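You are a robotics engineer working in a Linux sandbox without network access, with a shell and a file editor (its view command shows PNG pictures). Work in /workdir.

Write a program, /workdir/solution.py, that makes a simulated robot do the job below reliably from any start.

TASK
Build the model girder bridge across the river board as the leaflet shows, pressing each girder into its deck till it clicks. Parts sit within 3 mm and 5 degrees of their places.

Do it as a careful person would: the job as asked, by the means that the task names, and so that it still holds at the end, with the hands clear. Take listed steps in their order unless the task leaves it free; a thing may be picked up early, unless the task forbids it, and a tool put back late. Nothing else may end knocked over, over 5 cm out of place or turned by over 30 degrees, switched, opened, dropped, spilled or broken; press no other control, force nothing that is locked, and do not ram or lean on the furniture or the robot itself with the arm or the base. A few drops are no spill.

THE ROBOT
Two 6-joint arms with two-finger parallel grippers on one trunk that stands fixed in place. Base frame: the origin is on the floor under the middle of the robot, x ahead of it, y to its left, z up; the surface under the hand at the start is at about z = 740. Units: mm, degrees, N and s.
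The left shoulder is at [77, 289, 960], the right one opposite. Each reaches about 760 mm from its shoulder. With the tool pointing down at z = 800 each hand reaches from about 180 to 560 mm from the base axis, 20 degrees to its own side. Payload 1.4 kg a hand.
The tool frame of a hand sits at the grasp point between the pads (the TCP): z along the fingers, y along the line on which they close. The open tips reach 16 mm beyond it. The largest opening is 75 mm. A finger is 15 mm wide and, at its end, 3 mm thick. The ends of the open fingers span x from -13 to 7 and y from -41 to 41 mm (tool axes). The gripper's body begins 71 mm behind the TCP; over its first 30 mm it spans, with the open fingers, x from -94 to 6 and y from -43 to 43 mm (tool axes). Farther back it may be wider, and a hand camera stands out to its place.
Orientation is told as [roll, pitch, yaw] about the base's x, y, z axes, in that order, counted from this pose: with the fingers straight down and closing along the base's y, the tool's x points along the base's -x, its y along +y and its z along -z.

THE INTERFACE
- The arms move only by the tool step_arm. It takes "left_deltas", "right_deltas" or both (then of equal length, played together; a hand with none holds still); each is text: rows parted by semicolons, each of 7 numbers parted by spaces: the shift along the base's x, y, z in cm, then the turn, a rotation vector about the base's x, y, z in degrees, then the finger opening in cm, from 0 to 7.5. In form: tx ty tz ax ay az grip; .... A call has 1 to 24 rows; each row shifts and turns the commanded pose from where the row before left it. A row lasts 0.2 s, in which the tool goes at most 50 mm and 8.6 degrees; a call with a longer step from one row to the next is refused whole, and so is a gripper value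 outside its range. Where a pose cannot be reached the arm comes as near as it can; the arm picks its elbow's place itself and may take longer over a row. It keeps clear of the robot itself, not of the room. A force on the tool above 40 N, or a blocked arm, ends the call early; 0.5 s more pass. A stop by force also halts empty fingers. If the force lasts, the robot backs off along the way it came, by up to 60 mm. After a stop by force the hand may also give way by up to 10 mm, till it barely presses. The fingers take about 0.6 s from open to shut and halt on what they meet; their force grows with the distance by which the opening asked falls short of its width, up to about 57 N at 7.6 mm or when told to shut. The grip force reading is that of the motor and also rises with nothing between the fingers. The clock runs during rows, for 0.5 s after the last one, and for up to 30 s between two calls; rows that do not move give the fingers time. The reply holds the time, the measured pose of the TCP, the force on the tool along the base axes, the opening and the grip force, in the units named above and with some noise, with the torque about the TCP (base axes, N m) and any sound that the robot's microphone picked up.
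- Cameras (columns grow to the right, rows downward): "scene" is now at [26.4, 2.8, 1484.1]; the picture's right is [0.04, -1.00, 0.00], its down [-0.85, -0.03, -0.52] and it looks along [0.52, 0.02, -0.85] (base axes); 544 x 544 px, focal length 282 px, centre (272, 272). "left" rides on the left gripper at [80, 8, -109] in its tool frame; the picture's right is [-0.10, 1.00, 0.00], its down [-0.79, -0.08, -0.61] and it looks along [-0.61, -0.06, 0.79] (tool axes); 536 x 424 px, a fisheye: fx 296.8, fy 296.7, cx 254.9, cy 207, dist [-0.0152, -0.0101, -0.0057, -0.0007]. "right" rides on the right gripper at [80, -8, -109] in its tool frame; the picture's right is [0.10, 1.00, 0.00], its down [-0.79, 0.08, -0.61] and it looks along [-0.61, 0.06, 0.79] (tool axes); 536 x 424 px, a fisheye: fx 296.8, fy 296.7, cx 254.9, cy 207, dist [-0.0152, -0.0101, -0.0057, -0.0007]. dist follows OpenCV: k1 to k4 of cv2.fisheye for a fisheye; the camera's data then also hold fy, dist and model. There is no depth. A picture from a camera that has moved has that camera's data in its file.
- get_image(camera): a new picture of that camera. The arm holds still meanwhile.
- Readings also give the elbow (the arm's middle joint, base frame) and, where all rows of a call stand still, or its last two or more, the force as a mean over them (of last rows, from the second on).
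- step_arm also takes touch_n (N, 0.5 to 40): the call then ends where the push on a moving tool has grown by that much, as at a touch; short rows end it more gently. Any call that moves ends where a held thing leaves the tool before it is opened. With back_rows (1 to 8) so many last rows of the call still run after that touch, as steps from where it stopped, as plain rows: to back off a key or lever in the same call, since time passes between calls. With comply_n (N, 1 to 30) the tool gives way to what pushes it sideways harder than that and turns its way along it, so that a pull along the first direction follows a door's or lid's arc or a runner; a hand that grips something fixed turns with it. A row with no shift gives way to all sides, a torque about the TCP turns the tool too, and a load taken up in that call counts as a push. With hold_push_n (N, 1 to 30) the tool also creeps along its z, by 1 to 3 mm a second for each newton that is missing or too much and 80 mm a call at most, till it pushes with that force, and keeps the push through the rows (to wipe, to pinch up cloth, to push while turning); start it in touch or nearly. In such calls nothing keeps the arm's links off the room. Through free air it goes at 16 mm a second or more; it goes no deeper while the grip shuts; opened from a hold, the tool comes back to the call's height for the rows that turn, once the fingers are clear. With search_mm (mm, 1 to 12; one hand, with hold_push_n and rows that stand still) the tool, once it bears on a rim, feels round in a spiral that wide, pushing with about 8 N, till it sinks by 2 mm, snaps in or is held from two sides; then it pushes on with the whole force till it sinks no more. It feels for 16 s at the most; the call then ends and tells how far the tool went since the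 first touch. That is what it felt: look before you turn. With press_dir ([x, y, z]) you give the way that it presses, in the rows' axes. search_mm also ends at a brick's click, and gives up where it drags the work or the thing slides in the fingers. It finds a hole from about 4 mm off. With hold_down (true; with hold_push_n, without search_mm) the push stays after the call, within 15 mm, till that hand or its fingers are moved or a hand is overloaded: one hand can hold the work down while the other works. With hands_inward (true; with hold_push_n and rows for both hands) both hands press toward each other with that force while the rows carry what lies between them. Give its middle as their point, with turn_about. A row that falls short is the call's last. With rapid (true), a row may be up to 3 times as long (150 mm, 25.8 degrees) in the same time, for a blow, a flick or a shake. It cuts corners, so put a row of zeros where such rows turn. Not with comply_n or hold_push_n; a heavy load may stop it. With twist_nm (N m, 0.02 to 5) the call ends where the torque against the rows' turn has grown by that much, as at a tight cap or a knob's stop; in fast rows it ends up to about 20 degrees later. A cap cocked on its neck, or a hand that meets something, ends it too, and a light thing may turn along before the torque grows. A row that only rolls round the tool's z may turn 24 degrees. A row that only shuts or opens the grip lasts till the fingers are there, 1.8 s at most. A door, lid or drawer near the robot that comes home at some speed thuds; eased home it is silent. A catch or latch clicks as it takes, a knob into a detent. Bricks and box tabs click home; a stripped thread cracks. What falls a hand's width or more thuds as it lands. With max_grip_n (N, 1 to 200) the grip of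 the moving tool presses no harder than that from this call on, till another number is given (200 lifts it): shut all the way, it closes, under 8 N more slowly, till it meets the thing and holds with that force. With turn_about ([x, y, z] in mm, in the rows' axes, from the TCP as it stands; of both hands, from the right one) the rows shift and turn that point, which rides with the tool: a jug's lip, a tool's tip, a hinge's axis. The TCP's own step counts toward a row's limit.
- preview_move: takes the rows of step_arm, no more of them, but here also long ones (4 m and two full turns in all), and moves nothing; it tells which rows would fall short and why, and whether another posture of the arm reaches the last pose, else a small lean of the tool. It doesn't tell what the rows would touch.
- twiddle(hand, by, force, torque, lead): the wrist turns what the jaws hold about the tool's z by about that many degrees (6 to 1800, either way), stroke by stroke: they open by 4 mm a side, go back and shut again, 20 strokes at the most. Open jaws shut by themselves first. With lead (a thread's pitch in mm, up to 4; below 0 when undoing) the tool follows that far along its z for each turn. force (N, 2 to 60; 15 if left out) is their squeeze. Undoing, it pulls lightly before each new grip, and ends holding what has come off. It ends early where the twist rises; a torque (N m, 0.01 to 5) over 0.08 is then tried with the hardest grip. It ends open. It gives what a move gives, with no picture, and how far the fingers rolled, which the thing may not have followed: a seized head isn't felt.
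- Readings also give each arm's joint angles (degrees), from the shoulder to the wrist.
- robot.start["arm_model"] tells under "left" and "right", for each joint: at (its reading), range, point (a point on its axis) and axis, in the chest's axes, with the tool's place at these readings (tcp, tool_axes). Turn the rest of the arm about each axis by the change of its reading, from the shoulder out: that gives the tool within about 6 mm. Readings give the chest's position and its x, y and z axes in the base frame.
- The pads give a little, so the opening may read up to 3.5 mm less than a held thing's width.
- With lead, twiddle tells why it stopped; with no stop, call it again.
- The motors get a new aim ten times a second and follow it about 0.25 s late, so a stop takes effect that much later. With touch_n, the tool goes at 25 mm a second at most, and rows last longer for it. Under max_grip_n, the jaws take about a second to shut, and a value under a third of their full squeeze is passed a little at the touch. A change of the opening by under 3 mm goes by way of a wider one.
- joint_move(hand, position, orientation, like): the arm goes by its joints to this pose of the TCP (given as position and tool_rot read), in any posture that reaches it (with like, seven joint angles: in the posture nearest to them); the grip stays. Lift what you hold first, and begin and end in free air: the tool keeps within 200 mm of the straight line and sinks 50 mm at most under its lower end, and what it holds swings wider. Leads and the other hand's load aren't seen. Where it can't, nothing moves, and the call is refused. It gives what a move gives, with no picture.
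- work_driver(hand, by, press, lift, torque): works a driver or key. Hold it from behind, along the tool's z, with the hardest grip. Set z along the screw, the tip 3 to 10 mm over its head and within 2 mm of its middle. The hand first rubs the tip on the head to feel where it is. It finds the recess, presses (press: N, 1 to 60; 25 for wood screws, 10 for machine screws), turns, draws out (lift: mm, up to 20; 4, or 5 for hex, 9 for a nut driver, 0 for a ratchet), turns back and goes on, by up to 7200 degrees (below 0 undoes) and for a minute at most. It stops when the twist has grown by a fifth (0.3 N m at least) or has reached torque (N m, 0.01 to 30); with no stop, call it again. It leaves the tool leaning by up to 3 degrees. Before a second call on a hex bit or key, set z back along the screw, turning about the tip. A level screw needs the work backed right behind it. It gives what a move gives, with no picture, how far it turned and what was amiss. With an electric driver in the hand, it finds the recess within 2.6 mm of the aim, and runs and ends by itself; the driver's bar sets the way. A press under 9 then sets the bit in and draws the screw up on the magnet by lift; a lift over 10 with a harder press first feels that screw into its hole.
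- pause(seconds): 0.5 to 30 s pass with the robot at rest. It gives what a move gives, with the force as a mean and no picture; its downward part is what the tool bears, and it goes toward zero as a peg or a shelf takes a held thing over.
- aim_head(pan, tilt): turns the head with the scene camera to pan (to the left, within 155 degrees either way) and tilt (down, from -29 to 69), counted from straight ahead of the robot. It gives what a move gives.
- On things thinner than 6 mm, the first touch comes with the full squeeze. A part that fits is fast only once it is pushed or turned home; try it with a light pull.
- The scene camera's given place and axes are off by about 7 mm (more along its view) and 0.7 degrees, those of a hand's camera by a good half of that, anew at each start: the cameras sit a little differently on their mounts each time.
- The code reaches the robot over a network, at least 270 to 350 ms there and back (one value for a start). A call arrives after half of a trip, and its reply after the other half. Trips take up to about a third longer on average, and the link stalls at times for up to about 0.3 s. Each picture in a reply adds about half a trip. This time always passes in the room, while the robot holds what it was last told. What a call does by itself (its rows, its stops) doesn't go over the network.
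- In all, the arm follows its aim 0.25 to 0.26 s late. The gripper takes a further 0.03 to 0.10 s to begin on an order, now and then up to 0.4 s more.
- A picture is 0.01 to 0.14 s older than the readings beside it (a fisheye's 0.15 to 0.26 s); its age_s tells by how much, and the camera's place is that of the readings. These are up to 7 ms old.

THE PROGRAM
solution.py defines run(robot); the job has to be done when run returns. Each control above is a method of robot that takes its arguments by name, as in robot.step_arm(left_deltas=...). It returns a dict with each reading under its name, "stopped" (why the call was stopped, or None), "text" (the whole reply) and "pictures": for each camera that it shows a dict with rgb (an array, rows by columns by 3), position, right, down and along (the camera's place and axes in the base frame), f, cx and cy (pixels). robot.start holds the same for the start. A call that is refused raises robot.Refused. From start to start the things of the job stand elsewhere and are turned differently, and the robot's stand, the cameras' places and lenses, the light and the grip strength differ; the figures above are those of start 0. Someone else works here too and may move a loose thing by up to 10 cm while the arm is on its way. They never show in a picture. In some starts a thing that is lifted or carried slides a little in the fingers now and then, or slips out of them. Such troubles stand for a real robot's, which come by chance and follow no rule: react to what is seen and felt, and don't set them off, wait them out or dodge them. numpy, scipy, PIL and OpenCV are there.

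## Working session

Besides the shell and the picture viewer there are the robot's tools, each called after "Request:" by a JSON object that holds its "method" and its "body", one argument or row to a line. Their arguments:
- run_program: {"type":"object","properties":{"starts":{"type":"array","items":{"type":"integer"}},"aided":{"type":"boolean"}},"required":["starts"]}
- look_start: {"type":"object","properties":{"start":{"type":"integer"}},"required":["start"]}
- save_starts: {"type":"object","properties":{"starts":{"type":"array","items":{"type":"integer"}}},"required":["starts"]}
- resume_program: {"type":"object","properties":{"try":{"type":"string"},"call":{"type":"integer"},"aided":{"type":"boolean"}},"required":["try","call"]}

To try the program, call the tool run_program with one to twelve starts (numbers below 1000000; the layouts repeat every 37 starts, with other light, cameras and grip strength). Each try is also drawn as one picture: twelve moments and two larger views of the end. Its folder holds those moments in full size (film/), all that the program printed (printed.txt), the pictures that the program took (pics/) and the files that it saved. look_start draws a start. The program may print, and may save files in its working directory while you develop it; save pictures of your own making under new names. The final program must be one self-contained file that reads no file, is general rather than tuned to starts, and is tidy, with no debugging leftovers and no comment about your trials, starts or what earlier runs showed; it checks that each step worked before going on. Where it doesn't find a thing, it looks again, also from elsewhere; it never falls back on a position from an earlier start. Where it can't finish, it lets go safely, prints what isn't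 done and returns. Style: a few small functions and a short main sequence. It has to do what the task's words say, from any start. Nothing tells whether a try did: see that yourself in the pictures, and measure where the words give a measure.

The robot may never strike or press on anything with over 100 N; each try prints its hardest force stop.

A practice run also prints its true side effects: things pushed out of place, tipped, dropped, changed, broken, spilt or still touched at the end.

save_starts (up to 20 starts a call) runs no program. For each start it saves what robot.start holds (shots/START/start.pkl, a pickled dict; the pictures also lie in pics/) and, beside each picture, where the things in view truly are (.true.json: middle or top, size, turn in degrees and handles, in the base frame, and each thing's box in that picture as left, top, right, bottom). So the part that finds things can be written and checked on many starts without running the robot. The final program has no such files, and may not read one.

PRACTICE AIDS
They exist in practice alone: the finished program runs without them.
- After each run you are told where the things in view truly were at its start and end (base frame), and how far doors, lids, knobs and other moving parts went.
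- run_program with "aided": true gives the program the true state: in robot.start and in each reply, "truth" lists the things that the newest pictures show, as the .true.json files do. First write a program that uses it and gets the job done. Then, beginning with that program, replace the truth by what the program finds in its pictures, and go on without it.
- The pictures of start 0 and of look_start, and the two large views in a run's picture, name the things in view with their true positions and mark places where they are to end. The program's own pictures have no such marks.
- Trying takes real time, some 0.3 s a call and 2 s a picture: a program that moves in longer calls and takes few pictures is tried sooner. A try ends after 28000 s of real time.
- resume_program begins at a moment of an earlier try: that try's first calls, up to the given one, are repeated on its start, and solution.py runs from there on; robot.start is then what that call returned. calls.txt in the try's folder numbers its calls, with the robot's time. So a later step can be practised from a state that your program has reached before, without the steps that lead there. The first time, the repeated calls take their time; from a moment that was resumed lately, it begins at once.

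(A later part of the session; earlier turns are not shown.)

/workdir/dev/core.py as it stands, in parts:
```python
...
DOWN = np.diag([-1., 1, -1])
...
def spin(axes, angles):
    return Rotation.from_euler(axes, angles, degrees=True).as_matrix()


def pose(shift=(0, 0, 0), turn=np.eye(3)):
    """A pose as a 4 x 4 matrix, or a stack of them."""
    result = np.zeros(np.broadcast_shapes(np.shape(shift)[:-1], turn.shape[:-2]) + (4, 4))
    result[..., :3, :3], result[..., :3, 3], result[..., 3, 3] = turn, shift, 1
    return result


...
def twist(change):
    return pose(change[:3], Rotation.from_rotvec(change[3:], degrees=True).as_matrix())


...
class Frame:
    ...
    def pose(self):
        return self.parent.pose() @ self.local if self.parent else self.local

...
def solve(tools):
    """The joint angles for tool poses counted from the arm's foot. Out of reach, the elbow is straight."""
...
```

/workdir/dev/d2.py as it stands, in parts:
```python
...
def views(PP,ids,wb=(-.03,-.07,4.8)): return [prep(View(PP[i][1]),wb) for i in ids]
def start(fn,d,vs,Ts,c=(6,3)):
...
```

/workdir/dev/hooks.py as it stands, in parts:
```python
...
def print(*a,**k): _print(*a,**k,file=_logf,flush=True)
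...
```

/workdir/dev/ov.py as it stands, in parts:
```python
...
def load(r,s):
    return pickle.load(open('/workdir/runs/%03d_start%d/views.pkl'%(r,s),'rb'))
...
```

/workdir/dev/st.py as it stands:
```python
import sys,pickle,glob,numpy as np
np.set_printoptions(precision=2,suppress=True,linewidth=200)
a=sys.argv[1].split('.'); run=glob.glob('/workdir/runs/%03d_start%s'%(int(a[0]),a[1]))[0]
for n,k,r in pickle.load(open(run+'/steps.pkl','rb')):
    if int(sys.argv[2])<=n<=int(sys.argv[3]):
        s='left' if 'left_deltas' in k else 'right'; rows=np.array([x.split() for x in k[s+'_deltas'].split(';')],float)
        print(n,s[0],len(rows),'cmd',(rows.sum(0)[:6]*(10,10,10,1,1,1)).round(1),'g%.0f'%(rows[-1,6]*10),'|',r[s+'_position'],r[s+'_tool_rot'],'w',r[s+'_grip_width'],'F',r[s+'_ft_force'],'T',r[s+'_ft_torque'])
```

```bash
cd /workdir; cat runs/028_start36/log.txt | cut -c1-170 | head -90; ls runs/028_start36
```

```text
  swing left 2 at [270 440 975] miss [0.7 0.3 -1.6 -0.1 -0.2 0.1] q [34 5 10 75 0 -1]
  #4 river board ok 0.03/-131 0.77/120 0.77/122 0.76/120 0.77/121 0.77/120 0.76/120 d[542.5 134.5 733.6 -0.1 0.4 -1.8] err[20.1 0.1 0.7 -1]
  swing right 6 at [442.1 16.2 911.8] miss [1.5 0.8 -1.6 0.1 -0.2 -0.4] q [40 33 -11 38 0 0]
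  #7 river board ok 0.80/477 0.80/477 0.80/477 d[-17.9 3.5 -1.2 -0.2 0.7 0.9] err[18.8 -0.5 0.7 -1]
  swing right 9 at [467.5 10.8 870.5] miss [-1.3 -1.3 0.6 -0.4 -0.1 -0.2] q [43 46 -24 51 -24 52]
  #10 river board ok 0.81/533 0.81/533 0.81/533 d[-2.5 -3 -0.9 0 0.4 0.1] err[18 -1.6 0.7 -0.9]
  swing right 12 at [516.7 -94.5 870.5] miss [1.1 2.7 0.9 0.2 0.3 0.8] q [21 41 -16 46 24 -50]
  #13 river board ok 0.73/466 0.74/468 0.74/467 d[-4.1 -0.7 -2.7 0.2 -0.3 0.3] err[16.1 -0.9 0.7 -1.6]
  swing right 15 at [432.4 -27.1 872] miss [0.5 -0.1 2.2 0.1 -0.3 -0.7] q [37 21 22 8 0 0]
  #16 river board ok 0.77/486 0.77/486 0.77/486 d[1.4 0.9 1.5 0.2 0 -0.2] err[15.7 -1.1 0.7 -1.7]
  swing right 18 at [270 -440 975] miss [0.3 -0.1 -1.4 0.7 0.2 0.3] q [-34 4 11 75 0 0]
  swing left 20 at [445.1 191.3 933.3] miss [0.7 0.1 0.5 0.2 0 0.1] q [-16 20 2 48 0 -1]
  #21 river board ok 0.38/88 0.38/88 0.38/89 d[-9.2 3 -1.2 0.5 0.1 2.4] err[13.9 -0.9 0.7 -1.4]
  swing left 23 at [503.4 322.3 883.7] miss [-0.5 -0.4 0.2 -0.2 0 -0.4] q [4 33 -7 51 -14 47]
  #24 river board NO 0.30/-1 0.30/0 0.30/2 d[0 0 0 0 0 0] err
  swing left 26 at [512 235 883.7] miss [0.3 0.8 0.2 0 0 0.6] q [-11 36 -12 54 17 -53]
  #27 river board ok 0.33/26 0.34/26 0.34/27 d[-4.2 4.2 -3.7 0.5 0.4 0.3] err[12.4 -0.5 0.7 -1.3]
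  swing left 29 at [500.6 222.4 865.7] miss [0.1 -2.1 2.2 -0.3 -0.3 -1] q [-11 32 0 39 2 -4]
  #30 river board ok 0.38/94 0.37/94 0.37/93 d[0 -0.7 1.4 -0.1 -0.2 -0.1] err[12.3 -0.6 0.7 -1.2]
  swing left 32 at [270 440 975] miss [0 2.1 -1 0.1 0.3 0.5] q [33 3 12 74 1 -3]
  #34 tray ok 0.62/23 0.63/23 0.64/26 d[279.8 132.1 740.3 0 0 -0.7] err[-54.2 2.1 0.5 -0.7]
  take river board left 16 3.3 [-22 0 32.5] [-1 0 -0.2] [0.2 0 -1]
  swing left 36 at [510.1 134.7 829.3] miss [0.3 -0.9 -1.4 0.7 0.1 0.3] q [-20 51 -26 55 4 -19]
  #37 river board NO 0.36/-121 0.36/-120 0.36/-120 0.06/-475 0.36/-119 0.07/-412 0.04/-427 0.10/-404 0.08/-502 d[0 0 0 0 0 0] err
  #37 river board ok 0.36/88 0.36/88 0.36/88 d[-1.2 -1.2 -0.2 -0.3 -0.1 -0.1] err[12.2 0.2 0.7 -1.3]
  move left 38 calls 1 miss [-0.6 0.9 -0.7 0 -0.1 0] F [-2.6 1.5 0.2] q3 -25
  #39 river board ok 0.33/42 0.33/43 0.33/43 d[0.2 -0.5 0.6 0 -0.2 0] err[12.1 0.4 0.7 -1.3]
  move left 40 calls 1 miss [0.1 -0.4 0.2 -0.3 0.1 -0.3] F [-4.9 3 1.3] q3 -24
  #41 river board ok 0.36/67 0.36/67 0.36/66 d[0.2 0.5 0 0 0 0.1] err[12.1 0.5 0.7 -1.3]
  move left 42 calls 1 miss [-1 0.3 -0.1 -0.2 0.2 -0.3] F [-5.5 1.7 -0.1] q3 -25
  #45 river board ok 0.37/69 0.37/69 0.37/69 d[0.6 -0.1 0 -0.1 0.2 -0.1] err[10.5 -0.4 0.7 -1.4]
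  #47 river board ok 0.37/76 0.37/76 0.37/77 d[0.2 -0.2 0.3 -0.1 0.1 -0.1] err[10.6 -0.5 0.7 -1.6]
  #49 river board ok 0.36/66 0.36/66 0.36/66 d[-0.1 0.1 -0.4 0 0.1 0] err[10.2 -0.6 0.7 -1.6]
  #51 river board ok 0.36/62 0.36/61 0.36/61 d[-0.1 0 0 0 0.1 0] err[9.9 -0.5 0.7 -1.6]
  #53 river board ok 0.36/66 0.36/66 0.36/66 d[0.2 0.1 -0.3 0 0.1 0.1] err[10.3 -1.2 0.7 -1.5]
  #55 river board ok 0.36/66 0.36/66 0.36/66 d[0 -0.1 -0.2 0 0.1 0.1] err[10.4 -1.7 0.7 -1.4]
  #57 river board ok 0.36/64 0.36/63 0.36/63 d[0.7 0 0 0 0 0] err[10 -1.6 0.7 -1.4]
  #59 river board ok 0.34/36 0.34/37 0.34/37 d[0.3 -0.1 -0.3 -0.1 -0.1 0.1] err[11.1 -0.8 0.7 -1.3]
  #61 river board ok 0.34/39 0.34/41 0.34/40 d[0 0.1 0.2 0 0.1 -0.1] err[10.1 -0.9 0.7 -1.3]
   dragged river board goal 510 [510.1 134.1 740] yaw -2.3 calls 18 [-0.3 0 0.7 9.1 -2.3 -0.5] [12.2 0 1.3] [483.7 134.9 777.9]
  #63 river board ok 0.33/29 0.34/39 0.34/45 d[0.2 0 0.4 0 -0.7 0.4] err[13.3 0.8 0.7 -0.9]
  #65 river board ok 0.33/28 0.33/28 0.33/29 d[-0.1 0.2 0.4 -0.1 -0.1 0.2] err[13.3 2.5 0.7 -0.7]
  #67 river board ok 0.33/32 0.33/34 0.33/34 d[0 0.1 0.2 0 -0.1 -0.1] err[13.3 2.4 0.7 -0.8]
  #69 river board ok 0.34/44 0.34/45 0.35/46 d[0.1 -0.1 0.1 0 -0.1 0.1] err[13.7 2.4 0.7 -0.8]
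  #71 river board ok 0.32/24 0.33/27 0.33/27 d[0 0.2 0.2 0 -0.1 0] err[14 2.5 0.7 -0.8]
  #73 river board ok 0.35/46 0.35/49 0.35/49 d[0.1 0.2 0.2 0 0.1 0.2] err[11.6 3.1 0.7 -0.5]
  #75 river board ok 0.36/61 0.36/61 0.36/62 d[0.1 -0.2 0.2 0 -0.1 0.2] err[14.5 2 0.7 -0.2]
   dragged river board goal 523 [524.6 136 740] yaw -1.2 calls 14 [0.2 -0.3 -0.5 -6.2 1.1 0.1] [-10.3 2.3 -1.4] [498.1 136.3 777.6]
  swing left 80 at [270 440 975] miss [0.4 0.4 -1.4 -0.6 -0.2 -0.2] q [33 3 11 75 2 -4]
  swing right 82 at [382.3 -231.1 929.5] miss [-1 -0.6 -1.2 -0.2 -0.1 -0.1] q [12 13 10 57 1 0]
  #83 river board ok 0.76/318 0.76/319 0.76/318 d[-1.8 -6.2 -7.2 -0.8 0.6 0] err[14.5 1.3 0.7 -0.1]
  #83 rack ok 0.08/-436 0.09/-326 0.07/-316 0.11/-392 0.08/-366 0.70/271 0.10/-344 d[40.1 -39.8 0.8 -0.1 -0.4 -15] err[11 1.3 0.3 -0.2]
  swing right 85 at [388.4 -270.5 895] miss [0.8 0.3 2.6 -0.1 -0.3 0.1] q [5 6 28 36 0 0]
  #86 river board ok 0.75/288 0.76/289 0.76/289 d[-0.2 -1.7 -1.5 -0.1 0.3 0] err[14.5 1.3 0.6 0]
  #86 rack ok 0.64/235 0.64/236 0.06/-361 0.06/-350 0.07/-396 0.09/-413 0.08/-345 d[-0.8 -0.2 0.9 -0.1 -0.2 -0.1] err[8.5 0.5 0.5 -0.2]
  swing right 88 at [270 -440 975] miss [0.8 -0.2 -1.3 0.3 -0.3 0] q [-34 5 11 75 -1 0]
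  swing left 90 at [294.9 122.7 930.3] miss [-0.4 0.1 -0.6 0.3 -0.1 0] q [-38 5 20 55 1 -4]
  #91 river board ok 0.37/53 0.37/53 0.37/53 d[0.5 -6.9 0.9 -0.4 0.1 -0.5] err[11.4 0.6 0.5 0.2]
  #91 deck NO 0.12/-188 0.19/-150 0.22/-129 0.22/-121 0.21/-121 0.22/-123 0.21/-138 d[0 0 0 0 0 0] err
  #91 deck NO 0.10/-199 0.15/-75 0.15/-73 0.21/-84 0.19/-98 0.21/-79 0.22/-126 d[0 0 0 0 0 0] err
  #91 bracing ok 0.08/-111 0.51/19 0.51/20 0.45/2 0.44/-1 0.12/-61 0.13/-61 d[-41.4 65.5 12.6 0.3 1.3 2.1] err[9.6 1.8 -0.1 -0.1]
  #91 bracing NO 0.06/-106 0.45/2 0.44/0 0.11/-101 0.11/-104 0.10/-108 0.11/-111 d[0 0 0 0 0 0] err
  swing left 93 at [275.3 215.8 869.5] miss [-0.8 0.5 0.1 -0.1 0.1 -0.1] q [-24 -4 44 41 -1 11]
  #94 river board ok 0.41/53 0.41/52 0.41/53 d[-1.3 -1.7 -1.1 -0.2 0.2 0] err[10.9 0.6 0.6 0.3]
  #94 bracing ok 0.47/9 0.46/8 0.47/9 0.34/-34 0.29/-58 0.10/-131 0.46/7 d[0.9 -0.4 -2.1 -0.2 -1.5 -0.1] err[10 1.3 -2.1 -0.2]
  swing left 96 at [288.3 210.1 930.3] miss [0.4 0.8 0.7 0.6 0.2 1] q [-23 -6 31 55 1 -3]
  #97 river board ok 0.41/46 0.41/46 0.41/46 d[0.7 1.3 -0.2 0.1 0 0.2] err[10.8 0.7 0.6 0.3]
  #97 deck NO 0.13/-134 0.20/-136 0.21/-137 0.18/-151 0.07/-180 0.20/-139 0.09/-168 d[0 0 0 0 0 0] err
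  #97 deck NO 0.12/-139 0.19/-152 0.12/-180 0.17/-162 0.18/-152 0.17/-163 0.14/-179 d[0 0 0 0 0 0] err
  #97 bracing NO 0.07/-84 0.42/-5 0.41/-8 0.11/-78 0.41/-6 0.42/-4 0.13/-82 d[0 0 0 0 0 0] err
  swing left 99 at [236.1 154.1 930.3] miss [0.5 -1 0.4 -0.7 0 -0.9] q [-44 -9 33 58 -4 30]
  #100 river board ok 0.34/22 0.34/22 0.34/22 d[-0.3 -3.7 0.4 -0.3 0.1 -0.4] err[10.7 0.7 0.7 0.2]
  #100 deck NO 0.14/-142 0.22/-102 0.27/-58 0.17/-140 0.25/-79 0.14/-80 0.13/-63 d[0 0 0 0 0 0] err
  #100 deck NO 0.13/-145 0.28/-57 0.25/-53 0.25/-81 0.22/-106 0.17/-85 0.12/-91 d[0 0 0 0 0 0] err
  #100 bracing NO 0.06/-88 0.41/-9 0.32/-32 0.12/-74 0.12/-80 0.16/-65 0.13/-76 d[0 0 0 0 0 0] err
  swing left 102 at [224.7 204.3 939.4] miss [-0.4 1.4 -0.4 0.5 0 1.1] q [-31 -9 31 67 0 -4]
  #103 river board ok 0.42/34 0.42/34 0.43/35 d[-1.4 0.2 -1.5 0 0.2 0] err[10.7 0.7 0.7 0.2]
  #103 deck NO 0.13/-119 0.18/-113 0.21/-105 0.07/-156 0.12/-127 0.06/-188 0.18/-111 d[0 0 0 0 0 0] err
  #103 deck NO 0.13/-118 0.19/-107 0.18/-111 0.14/-120 0.06/-166 0.17/-117 0.13/-37 d[0 0 0 0 0 0] err
  #103 bracing NO 0.06/-78 0.38/-8 0.32/-18 0.31/-14 0.12/-48 0.13/-52 0.13/-49 d[0 0 0 0 0 0] err
  swing left 105 at [359.7 129.4 915.8] miss [2.3 0 -0.9 0.1 -0.3 -0.4] q [-31 7 21 42 1 -4]
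  #106 river board ok 0.37/71 0.37/72 0.37/71 d[1.2 0.2 0.6 0 -0.1 0] err[10.7 0.7 0.7 0.3]
  #106 deck NO 0.14/-162 0.13/-166 0.15/-160 0.19/-122 0.17/-129 0.13/-138 0.14/-149 d[0 0 0 0 0 0] err
  #106 deck NO 0.15/-159 0.19/-127 0.19/-136 0.11/-189 0.10/-111 0.12/-166 0.16/-155 d[0 0 0 0 0 0] err
  #106 bracing NO 0.06/-101 0.43/-2 0.43/-4 0.43/-2 0.43/-1 0.09/-71 0.10/-111 d[0 0 0 0 0 0] err
  swing left 108 at [382.3 204.8 930.3] miss [-2.5 -0.6 -0.1 -0.1 0.5 -0.5] q [-17 14 9 56 2 -4]
  #109 river board ok 0.38/69 0.38/70 0.38/70 d[-1.4 -0.7 -1.2 0 0.2 -0.1] err[10.7 0.6 0.7 0.2]
  #109 deck NO 0.17/-149 0.27/-107 0.22/-139 0.20/-153 0.25/-116 0.27/-102 0.21/-141 d[0 0 0 0 0 0] err
  #109 deck NO 0.17/-150 0.27/-104 0.22/-136 0.34/-25 0.36/-17 0.17/-133 0.37/-11 d[0 0 0 0 0 0] err
  #109 bracing NO 0.05/-120 0.41/-8 0.39/-13 0.14/-62 0.17/-59 0.24/-51 0.16/-76 d[0 0 0 0 0 0] err
calls.txt
film
film.png
log.txt
o004.jpg
o007.jpg
o010.jpg
o013.jpg
o016.jpg
o021.jpg
o024.jpg
o027.jpg
o030.jpg
o034.jpg
o037.jpg
o039.jpg
o041.jpg
o045.jpg
o047.jpg
o049.jpg
o051.jpg
o053.jpg
o055.jpg
o057.jpg
o059.jpg
o061.jpg
o063.jpg
o065.jpg
o067.jpg
o069.jpg
o071.jpg
o073.jpg
o075.jpg
o083.jpg
o086.jpg
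o091.jpg
o094.jpg
o097.jpg
o100.jpg
o103.jpg
o106.jpg
o109.jpg
o114.jpg
o117.jpg
o122.jpg
o125.jpg
o131.jpg
o137.jpg
o142.jpg
o147.jpg
o150.jpg
o153.jpg
o158.jpg
o163.jpg
o168.jpg
o173.jpg
o178.jpg
o183.jpg
o188.jpg
o193.jpg
o196.jpg
o199.jpg
o202.jpg
o205.jpg
o208.jpg
o211.jpg
o214.jpg
o217.jpg
o220.jpg
o223.jpg
o226.jpg
o229.jpg
o232.jpg
o235.jpg
o238.jpg
o241.jpg
o244.jpg
o247.jpg
o250.jpg
o253.jpg
o256.jpg
o259.jpg
o262.jpg
o265.jpg
o268.jpg
o271.jpg
pics
printed.txt
solution.py
start.pkl
steps.pkl
views.pkl
```

```bash
cd /workdir; cat dev/m.py; python - <<'E'
import pickle,numpy as np
for s in (36,25,21,4,2,0,30,9,28,7,12,13):
    V=pickle.load(open(f'runs/028_start{s}/views.pkl','rb'))
    t={}
    for v in V: t.setdefault(v['arm'],np.round(v['tint'],3))
    print(s,t)
E
python - <<'E'
import pickle,cv2,numpy as np
s=pickle.load(open('/workdir/runs/028_start36/start.pkl','rb'))
a=[s['pictures'][k]['rgb'] for k in('left','right')]
b=cv2.imread('/workdir/runs/028_start36/o021.jpg')
im=np.vstack([np.hstack(a)[...,::-1],b])
cv2.imwrite('/workdir/v/a.png',im)
E
```

```text
import sys,cv2,numpy as np,glob
a=sys.argv[1].split('.'); run=glob.glob('/workdir/runs/%03d_start%s'%(int(a[0]),a[1] if len(a)>1 else '*'))[0]; ns=[int(a) for a in sys.argv[2:]]
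cols=1 if len(ns)==1 else 2 if len(ns)<=4 else 3
w={1:1072,2:800,3:600}[cols]; h=w*424//536
ims=[cv2.resize(cv2.imread('%s/o%03d.jpg'%(run,n)),(w,h),interpolation=cv2.INTER_AREA) for n in ns]
while len(ims)%cols: ims.append(ims[0]*0)
cv2.imwrite('/workdir/v/a.png',np.vstack([np.hstack(ims[i:i+cols]) for i in range(0,len(ims),cols)]))
36 {'right': array([ 0.051, -0.103], dtype=float32), 'left': array([ 0.152, -0.348], dtype=float32), None: array([ 0.025, -0.096], dtype=float32)}
25 {'right': array([ 0.062, -0.11 ], dtype=float32), 'left': array([ 0.105, -0.17 ], dtype=float32), None: array([ 0.066, -0.127], dtype=float32)}
21 {'right': array([ 0.079, -0.134], dtype=float32), 'left': array([ 0.052, -0.152], dtype=float32), None: array([ 0.031, -0.139], dtype=float32)}
4 {'right': array([ 0.088, -0.14 ], dtype=float32), 'left': array([ 0.085, -0.159], dtype=float32), None: array([ 0.053, -0.125], dtype=float32)}
2 {'right': array([-0.028, -0.085], dtype=float32), 'left': array([ 0.015, -0.13 ], dtype=float32), None: array([ 0.003, -0.134], dtype=float32)}
0 {'right': array([ 0.077, -0.126], dtype=float32), 'left': array([ 0.096, -0.162], dtype=float32), None: array([ 0.055, -0.117], dtype=float32)}
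30 {'right': array([ 0.068, -0.141], dtype=float32), 'left': array([ 0.025, -0.15 ], dtype=float32), None: array([ 0.063, -0.145], dtype=float32)}
9 {'right': array([ 0.011, -0.107], dtype=float32), 'left': array([ 0.035, -0.131], dtype=float32), None: array([ 0.091, -0.168], dtype=float32)}
28 {'right': array([ 0.116, -0.194], dtype=float32), 'left': array([ 0.054, -0.181], dtype=float32), None: array([-0.002, -0.105], dtype=float32)}
7 {'right': array([-0.02 , -0.115], dtype=float32), 'left': array([ 0.026, -0.176], dtype=float32), None: array([ 0.03 , -0.165], dtype=float32)}
12 {'right': array([ 0.054, -0.108], dtype=float32), 'left': array([ 0.044, -0.097], dtype=float32), None: array([ 0.071, -0.134], dtype=float32)}
13 {'right': array([ 0.047, -0.151], dtype=float32), 'left': array([ 0.003, -0.129], dtype=float32), None: array([ 0.039, -0.166], dtype=float32)}
```

View /workdir/v/a.png

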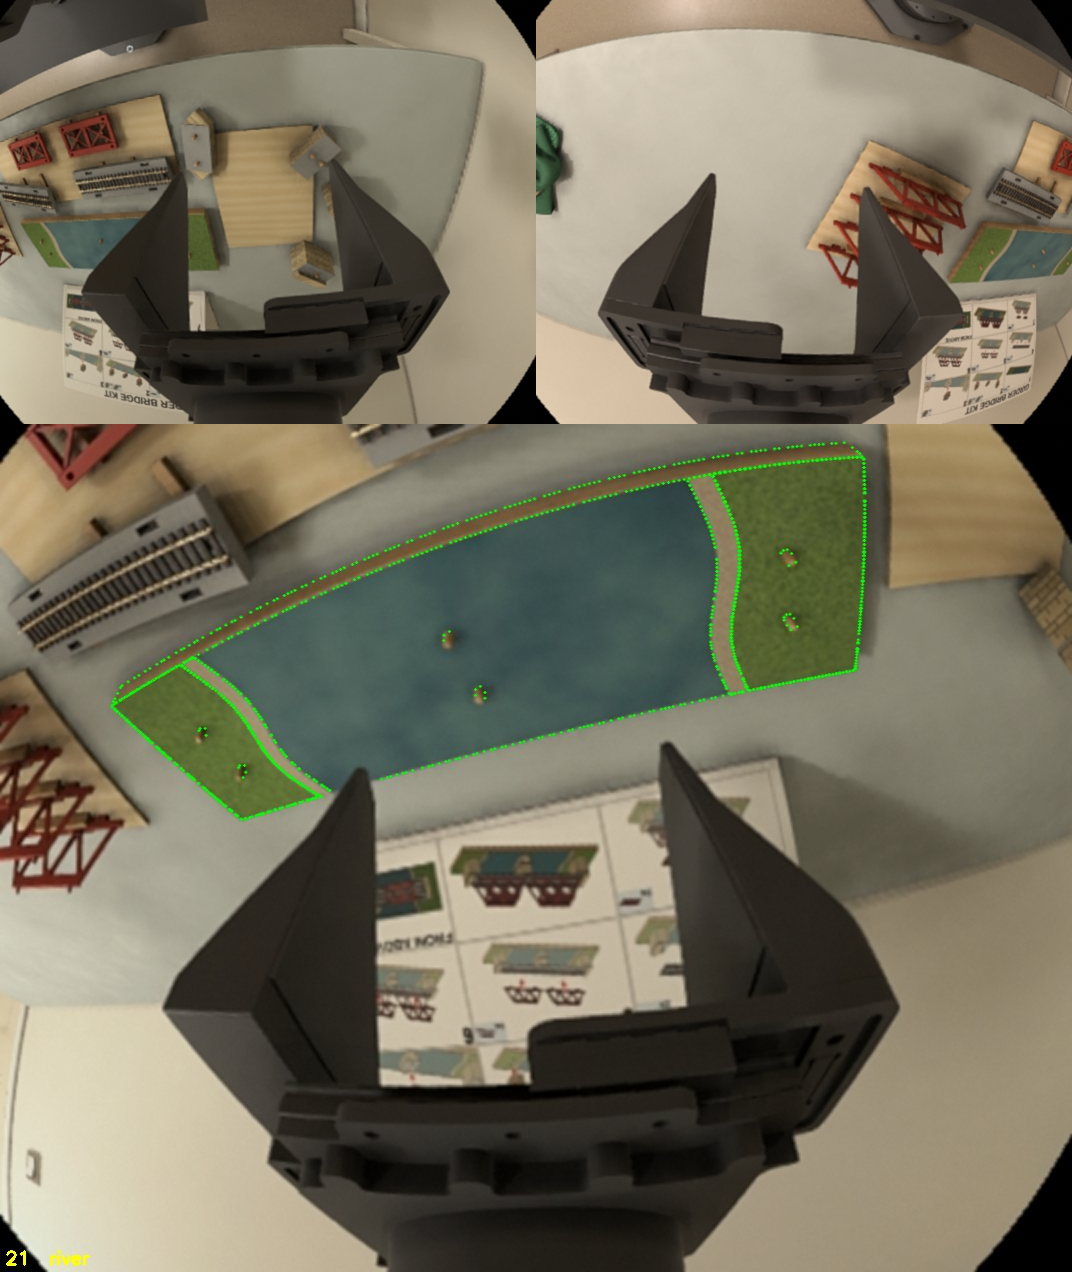

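```bash
cd /workdir; python dev/m.py 28.25 437 440 443 432; python dev/st.py 28.25 433 447 | cut -c1-250; sed -n 436,447p runs/028_start25/calls.txt | cut -c1-150
```

```text
433 r 2 cmd [-2.9  1.1 -7.   0.2  0.1  0.2] g0 | [558.2, -55.7, 912.9] [5.4, 31.6, -86.4] w 4.0 F [-3.8, -0.7, -2.2] T [-0.06, -0.01, 0.03]
434 r 2 cmd [ 0.2 -0.6  1.2  0.3 -0.6  0.1] g0 | [559.5, -56.0, 913.9] [6.2, 32.0, -86.0] w 4.0 F [8.0, 0.8, 1.2] T [-0.05, 0.06, -0.01]
435 r 2 cmd [-1.1 -0.3 -1.8 -0.1  0.   0.1] g0 | [557.6, -57.1, 912.0] [6.2, 32.0, -86.1] w 4.0 F [8.3, 1.2, -0.6] T [-0.03, -0.01, 0.0]
436 r 13 cmd [ 0.1 -1.6 -8.3 -1.2  0.4 -0.1] g0 | [558.9, -56.7, 910.0] [6.0, 31.2, -86.0] w 4.0 F [-0.9, 0.0, 1.1] T [0.05, 0.01, 0.0]
438 r 2 cmd [ 1.2  2.   6.4  0.4 -0.3  0.3] g0 | [560.4, -56.4, 913.6] [6.6, 31.4, -85.4] w 4.0 F [-5.9, -0.9, -0.5] T [-0.02, -0.06, 0.0]
439 r 2 cmd [ 0.5  0.4  7.6 -2.   5.5 -0.3] g0 | [572.2, -49.1, 935.5] [4.9, 32.6, -86.2] w 4.0 F [-9.3, -3.1, 3.9] T [0.08, -0.32, 0.03]
444 r 4 cmd [-31.9  -0.2  13.9  -3.1   6.1   0. ] g0 | [575.0, -43.5, 946.9] [8.5, 29.9, -84.7] w 4.0 F [-13.9, -2.0, -6.1] T [0.49, -1.7, 0.01]
445 r 4 cmd [-23.7  -5.3  -6.9  -1.7   6.7   0.1] g0 | [547.9, -49.6, 932.4] [-0.2, 28.3, -89.2] w 4.0 F [4.7, 2.9, -2.6] T [0.31, -1.2, -0.02]
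446 r 2 cmd [0. 0. 0. 0. 0. 0.] g0 | [547.8, -49.7, 932.4] [-0.2, 28.3, -89.2] w 4.0 F [4.4, 2.1, -3.1] T [0.32, -1.15, 0.05]
447 r 4 cmd [-4.8 -1.5 23.2 -0.   0.  -0. ] g0 | [550.4, -49.3, 940.8] [1.3, 28.6, -88.5] w 4.0 F [-8.7, -1.3, -5.7] T [0.34, -1.31, 0.05]
436 864.6 s step_arm
437 864.9 s get_image
438 867.8 s step_arm
439 869.1 s step_arm
440 869.5 s get_image
441 870.0 s get_image
442 871.5 s pause
443 871.9 s get_image
444 878.1 s step_arm
445 879.4 s step_arm
446 880.7 s step_arm
447 882.0 s step_arm
```

View /workdir/v/a.png

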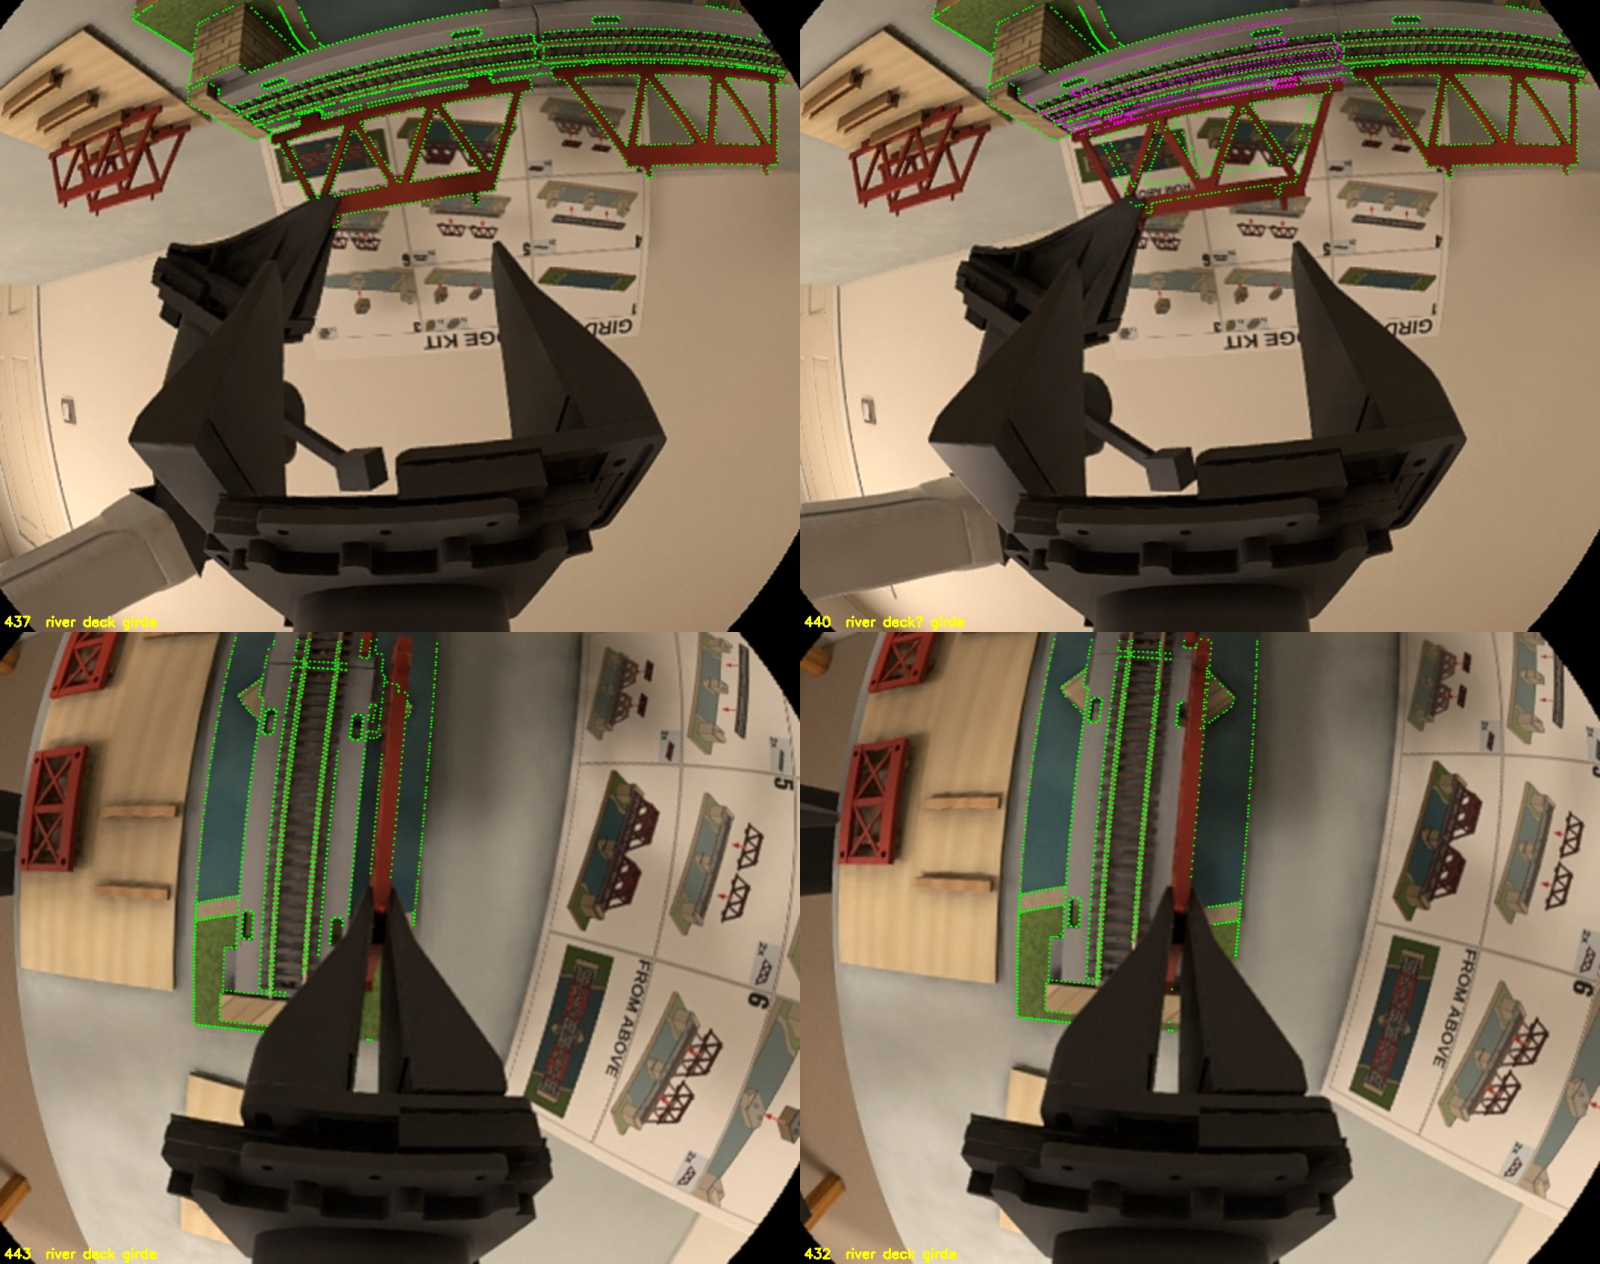

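```bash
cd /workdir; python - <<'E'
import pickle,numpy as np
S=pickle.load(open('runs/028_start25/steps.pkl','rb'))
for c,k,r in S:
    if 424<=c<=459 and 'right_deltas' in k:
        print(c,r['right_joint angles'],r['right_elbow'],r['right_position'],r['t'],r['right_ft_torque'])
        if c in (438,439): print('    ',k)
E
```

```text
424 [-23.8, 46.0, 0.0, 80.1, 57.2, 60.2, 73.1] [250.9, -386.0, 1141.7] [491.5, -359.7, 851.3] 836.9 [-0.03, -0.02, -0.02]
426 [13.4, 53.4, 0.0, 49.4, 65.1, 60.3, 104.7] [286.9, -247.2, 1119.6] [554.4, -59.6, 931.5] 841.4 [0.01, 0.01, 0.0]
430 [13.5, 55.2, 0.0, 47.9, 63.9, 60.2, 104.8] [292.8, -245.7, 1113.3] [561.4, -57.3, 923.7] 853.5 [0.0, 0.0, 0.01]
433 [13.7, 55.2, 0.0, 50.4, 62.2, 60.2, 104.9] [291.5, -244.4, 1111.5] [558.2, -55.7, 912.9] 858.6 [-0.06, -0.01, 0.03]
434 [13.6, 54.7, 0.0, 51.2, 61.1, 59.9, 104.9] [289.4, -248.1, 1112.3] [559.5, -56.0, 913.9] 859.9 [-0.05, 0.06, -0.01]
435 [13.5, 54.0, 0.0, 53.0, 60.0, 59.9, 104.9] [288.4, -248.6, 1114.0] [557.6, -57.1, 912.0] 861.1 [-0.03, -0.01, 0.0]
436 [13.7, 55.0, 0.0, 51.1, 61.4, 60.6, 104.6] [287.6, -240.8, 1109.5] [558.9, -56.7, 910.0] 864.6 [0.05, 0.01, 0.0]
438 [13.6, 55.1, 0.0, 50.3, 61.6, 60.5, 104.3] [287.6, -240.8, 1109.5] [560.4, -56.4, 913.6] 867.8 [-0.02, -0.06, 0.0]
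     {'right_deltas': '0.1159 0.2002 0.6350 0.4315 -0.2612 0.2597 0.0000;0.0000 0.0000 0.0000 0.0000 0.0000 0.0000 0.0000'}
439 [13.8, 65.0, 0.0, 26.7, 76.3, 59.1, 104.7] [315.1, -237.3, 1072.2] [572.2, -49.1, 935.5] 869.1 [0.08, -0.32, 0.03]
     {'right_deltas': '0.0519 0.0450 0.7621 -2.0431 5.5226 -0.3119 0.0000;0.0000 0.0000 0.0000 0.0000 0.0000 0.0000 0.0000'}
444 [15.0, 62.9, 0.0, 27.4, 74.8, 62.5, 105.7] [306.2, -233.1, 1077.8] [575.0, -43.5, 946.9] 878.1 [0.49, -1.7, 0.01]
445 [15.2, 60.4, 0.0, 34.0, 78.2, 62.6, 106.1] [302.7, -235.2, 1089.6] [547.9, -49.6, 932.4] 879.4 [0.31, -1.2, -0.02]
446 [15.2, 60.3, 0.0, 34.1, 78.2, 62.6, 106.1] [301.9, -233.9, 1090.6] [547.8, -49.7, 932.4] 880.7 [0.32, -1.15, 0.05]
447 [15.1, 59.7, 0.0, 33.6, 78.0, 62.6, 106.1] [301.3, -234.6, 1092.6] [550.4, -49.3, 940.8] 882.0 [0.34, -1.31, 0.05]
448 [15.1, 59.7, 0.0, 33.5, 78.0, 62.6, 106.1] [301.3, -234.6, 1092.6] [550.4, -49.3, 940.9] 883.2 [0.35, -1.3, -0.02]
449 [15.2, 58.1, 0.0, 35.3, 78.7, 62.6, 106.5] [294.6, -234.7, 1101.1] [543.8, -50.3, 946.1] 884.5 [0.34, -1.12, 0.04]
450 [15.2, 58.0, 0.0, 35.7, 78.9, 62.6, 106.5] [296.4, -238.7, 1098.6] [542.7, -51.2, 945.4] 885.8 [0.25, -1.07, 0.01]
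451 [15.2, 56.6, 0.0, 36.5, 79.2, 62.6, 106.8] [293.1, -239.5, 1102.8] [539.7, -51.7, 953.1] 887.1 [0.28, -1.0, 0.04]
452 [15.2, 56.6, 0.0, 36.5, 79.2, 62.6, 106.8] [293.1, -239.5, 1102.8] [539.6, -51.7, 953.1] 888.3 [0.26, -1.05, 0.02]
453 [15.3, 56.0, 0.0, 36.4, 79.2, 62.6, 107.0] [290.7, -239.1, 1107.5] [539.8, -50.9, 959.0] 889.6 [0.28, -1.14, 0.02]
454 [15.3, 56.0, 0.0, 36.3, 79.2, 62.6, 107.0] [290.7, -239.1, 1107.5] [539.8, -50.8, 959.2] 890.9 [0.29, -1.1, 0.04]
455 [15.4, 54.4, 0.0, 37.5, 79.7, 62.6, 107.5] [284.7, -238.0, 1114.7] [535.1, -51.3, 967.2] 892.1 [0.26, -1.0, 0.02]
456 [15.4, 54.4, 0.0, 37.5, 79.7, 62.6, 107.5] [284.7, -238.0, 1114.7] [535.1, -51.3, 967.2] 893.4 [0.29, -1.01, 0.04]
457 [15.3, 53.0, 0.0, 38.7, 80.1, 62.5, 107.7] [281.3, -239.1, 1119.8] [531.1, -52.9, 973.1] 894.7 [0.22, -0.94, 0.0]
458 [15.3, 53.0, 0.0, 38.8, 80.1, 62.5, 107.7] [281.3, -239.1, 1119.8] [531.1, -52.9, 973.1] 896.0 [0.2, -0.94, 0.07]
459 [15.4, 51.4, 0.0, 40.1, 80.5, 62.5, 108.1] [278.9, -238.1, 1121.2] [525.6, -53.5, 979.9] 897.3 [0.21, -0.87, 0.02]
```

```bash
cd /workdir; ls runs/028_start25/film; python - <<'E'
import cv2,glob
fs=sorted(glob.glob('/workdir/runs/028_start25/film/*'))
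for f in fs[-3:]: print(f,cv2.imread(f).shape)
E
```

```text
00_0s.png
01_37s.png
02_69s.png
03_103s.png
04_147s.png
05_212s.png
06_297s.png
07_417s.png
08_575s.png
09_682s.png
10_802s.png
11_897s.png
/workdir/runs/028_start25/film/09_682s.png (400, 640, 3)
/workdir/runs/028_start25/film/10_802s.png (400, 640, 3)
/workdir/runs/028_start25/film/11_897s.png (400, 640, 3)
```

View /workdir/runs/028_start25/film.png

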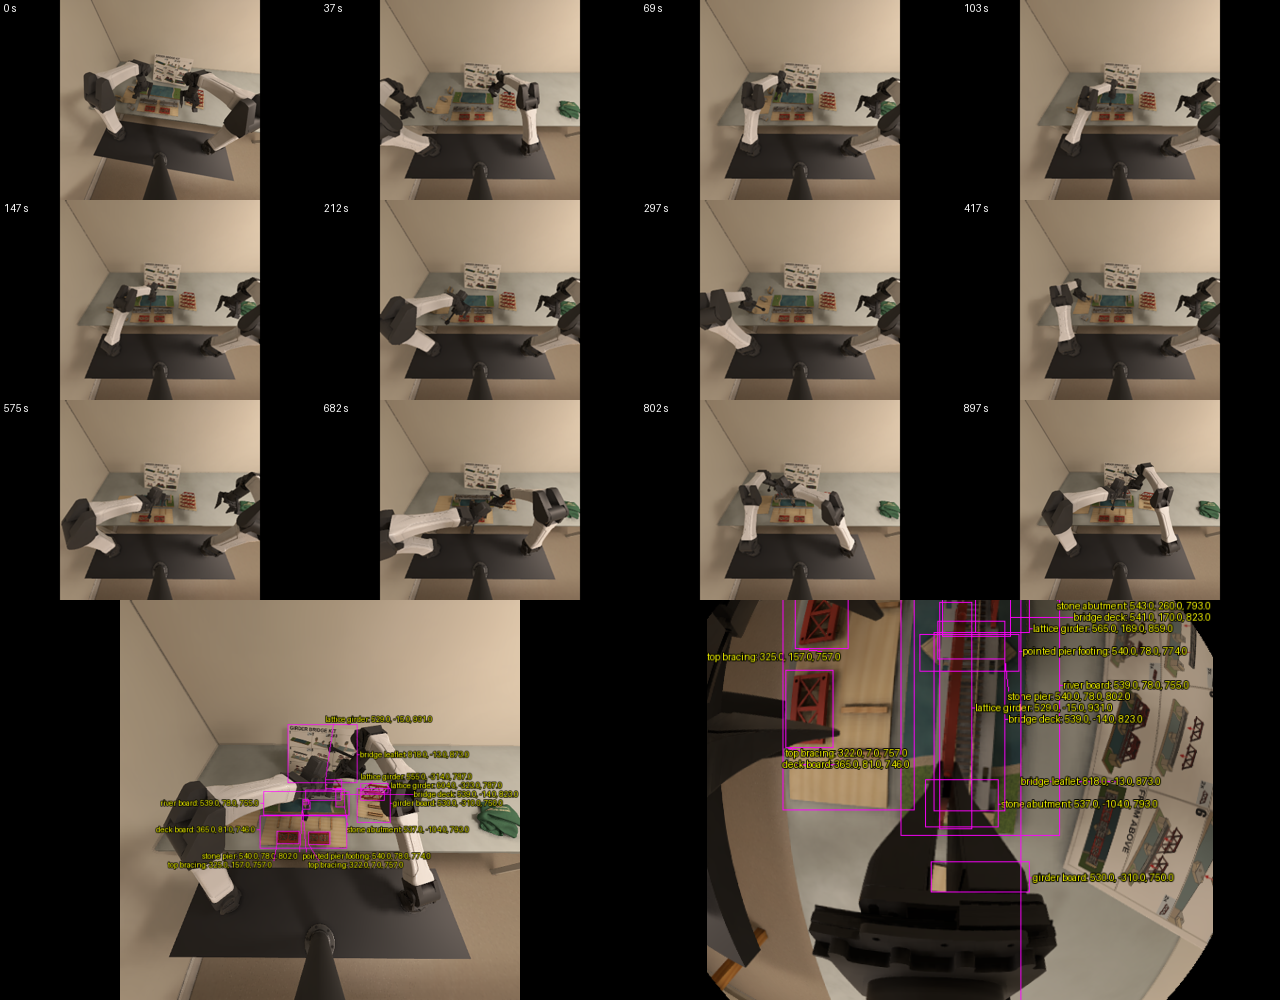

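```bash
cd /workdir/dev; cat > cmdq.py <<'E'
import pickle,sys,numpy as np
from core import *
np.set_printoptions(precision=1,suppress=True,linewidth=200)
def track(run,name):
    st=pickle.load(open(f'../runs/{run}/start.pkl','rb')); S=pickle.load(open(f'../runs/{run}/steps.pkl','rb'))
    foot=pose((60,300*(1 if name=='left' else -1),960))
    rd=lambda r:pose(r[name+'_position'],spin('xyz',r[name+'_tool_rot'])@DOWN)
    T=rd(st)
    for c,k,r in S:
        if name+'_deltas' in k:
            for row in k[name+'_deltas'].split(';'):
                v=np.array(row.split(),float); T=pose(T[:3,3]+10*v[:3],twist(np.r_[0,0,0,v[3:6]])[:3,:3]@T[:3,:3])
            yield c,solve(inv(foot)@T),solve(inv(foot)@rd(r)),r
if __name__=='__main__':
    run,name,a,b=sys.argv[1:]
    for c,q,j,r in track(run,name):
        if int(a)<=c<=int(b): print(c,'cmd',q,'read',j,'d',q-j,r[name+'_ft_force'],r[name+'_ft_torque'])
E
python cmdq.py 028_start25 right 420 449; python - <<'E'
import pickle
s=pickle.load(open('/workdir/runs/028_start25/start.pkl','rb'))
m=s['arm_model']['right']
print(m if not isinstance(m,dict) else {k:(v if k!='joints' else [(j['at'],j['range']) for j in v]) for k,v in m.items()})
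E
```

```text
420 cmd [-23.5  48.4  -7.6  52.1  30.   73.3] read [-23.5  48.8  -8.1  52.4  30.   73.2] d [-0.  -0.4  0.5 -0.3  0.   0.2] [5.3, -2.9, -1.4] [0.01, -0.02, 0.02]
422 cmd [-23.7  48.3  -7.6  52.3  29.8  73. ] read [-23.6  48.5  -7.8  52.5  29.8  73.1] d [-0.1 -0.2  0.2 -0.2 -0.  -0.1] [4.4, -1.9, -1.1] [0.05, 0.0, -0.03]
423 cmd [-23.7  48.3  -7.6  52.3  29.8  73. ] read [-23.7  48.4  -7.8  52.6  29.8  73.2] d [ 0.  -0.1  0.2 -0.3 -0.  -0.2] [-1.5, 0.9, 0.2] [0.01, -0.01, -0.01]
424 cmd [-23.7  45.6  -9.6  57.   29.7  73. ] read [-23.8  46.   -9.9  57.2  29.8  73.2] d [ 0.1 -0.4  0.3 -0.2 -0.1 -0.1] [0.5, 0.4, -2.5] [-0.03, -0.02, -0.02]
426 cmd [ 13.4  53.8 -41.8  65.4  29.7 104.7] read [ 13.4  53.3 -40.6  65.   29.7 104.7] d [ 0.   0.5 -1.3  0.4 -0.   0. ] [9.5, 0.9, 0.0] [0.01, 0.01, 0.0]
430 cmd [ 13.4  55.8 -42.9  64.2  30.1 104.7] read [ 13.4  55.1 -41.9  63.8  29.8 104.8] d [ 0.   0.7 -1.   0.4  0.3 -0. ] [-7.6, -1.1, -2.4] [0.0, 0.0, 0.01]
433 cmd [ 13.6  55.1 -39.9  62.1  30.3 104.7] read [ 13.7  55.2 -39.8  62.3  29.8 104.9] d [-0.1 -0.1 -0.1 -0.3  0.5 -0.2] [-3.8, -0.7, -2.2] [-0.06, -0.01, 0.03]
434 cmd [ 13.5  54.4 -38.7  60.9  30.5 104.6] read [ 13.5  54.8 -38.9  61.2  30.1 104.8] d [-0.1 -0.3  0.2 -0.3  0.4 -0.3] [8.0, 0.8, 1.2] [-0.05, 0.06, -0.01]
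435 cmd [ 13.5  54.2 -37.9  60.5  30.4 104.5] read [ 13.5  54.  -37.   60.   30.1 104.9] d [-0.   0.2 -0.9  0.4  0.3 -0.4] [8.3, 1.2, -0.6] [-0.03, -0.01, 0.0]
436 cmd [ 13.6  55.  -38.1  60.6  29.3 104.3] read [ 13.7  55.  -38.9  61.3  29.4 104.6] d [-0.1 -0.1  0.8 -0.7 -0.  -0.3] [-0.9, 0.0, 1.1] [0.05, 0.01, 0.0]
438 cmd [ 13.7  55.3 -39.9  61.8  29.7 104.2] read [ 13.6  55.2 -39.9  61.7  29.6 104.3] d [ 0.1  0.1 -0.   0.   0.2 -0. ] [-5.9, -0.9, -0.5] [-0.02, -0.06, 0.0]
439 cmd [ 13.9  65.9 -63.4  80.3  29.  104.7] read [ 13.7  65.  -63.3  76.3  30.9 104.7] d [ 0.1  0.9 -0.2  4.  -2.   0. ] [-9.3, -3.1, 3.9] [0.08, -0.32, 0.03]
444 cmd [ 15.1  62.2 -60.6  87.4  27.4 106. ] read [ 15.   62.9 -62.6  74.7  27.4 105.7] d [ 0.1 -0.7  1.9 12.6 -0.1  0.3] [-13.9, -2.0, -6.1] [0.49, -1.7, 0.01]
445 cmd [ 15.2  61.4 -57.6  92.   27.5 105.9] read [ 15.2  60.3 -55.8  78.1  27.4 106.1] d [ 0.   1.1 -1.8 13.9  0.1 -0.2] [4.7, 2.9, -2.6] [0.31, -1.2, -0.02]
446 cmd [ 15.2  61.4 -57.6  92.   27.5 105.9] read [ 15.2  60.2 -55.7  78.   27.4 106.1] d [ 0.   1.2 -1.9 13.9  0.1 -0.2] [4.4, 2.1, -3.1] [0.32, -1.15, 0.05]
447 cmd [ 15.2  61.6 -63.3  97.6  27.5 105.9] read [ 15.1  59.7 -56.4  78.   27.4 106.1] d [ 0.1  1.8 -6.9 19.6  0.1 -0.2] [-8.7, -1.3, -5.7] [0.34, -1.31, 0.05]
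448 cmd [ 15.2  61.6 -63.3  97.6  27.5 105.9] read [ 15.1  59.8 -56.5  78.   27.4 106.1] d [ 0.1  1.8 -6.8 19.5  0.1 -0.2] [-8.4, -1.0, -5.8] [0.35, -1.3, -0.02]
449 cmd [ 15.2  65.3 -76.2 106.8  27.5 105.9] read [ 15.2  58.1 -54.6  78.7  27.4 106.6] d [ -0.1   7.2 -21.6  28.1   0.1  -0.6] [0.5, 0.4, -5.0] [0.34, -1.12, 0.04]
{'at': [28.59, 11.48, 0.0, 95.93, 72.31, 89.66, 28.33], 'range': [[-148.0, 173.0], [-88.0, 118.0], [0.0, 0.0], [2.0, 175.0], [-88.0, 88.0], [2.0, 178.0], [-118.0, 118.0]], 'point': [[60.0, -300.0, -40.9], [77.5, -290.4, 0.0], [77.5, -290.4, 0.0], [123.7, -265.3, 258.7], [344.7, -144.8, 242.6], [379.7, -125.8, 168.8], [345.1, -144.4, 133.3]], 'axis': [[0.0, 0.0, 1.0], [-0.4785, 0.8781, 0.0], [0.0, 0.0, 0.0], [-0.4785, 0.8781, 0.0], [-0.4785, 0.8781, 0.0], [-0.8781, -0.4785, -0.0047], [0.0013, 0.0075, -1.0]], 'slides': [False, False, False, False, False, False, False], 'tcp': [301.3, -143.6, 2.3], 'tool_axes': [[-1.0, -0.0044, -0.0013], [-0.0044, 1.0, 0.0075], [0.0013, 0.0075, -1.0]]}
```

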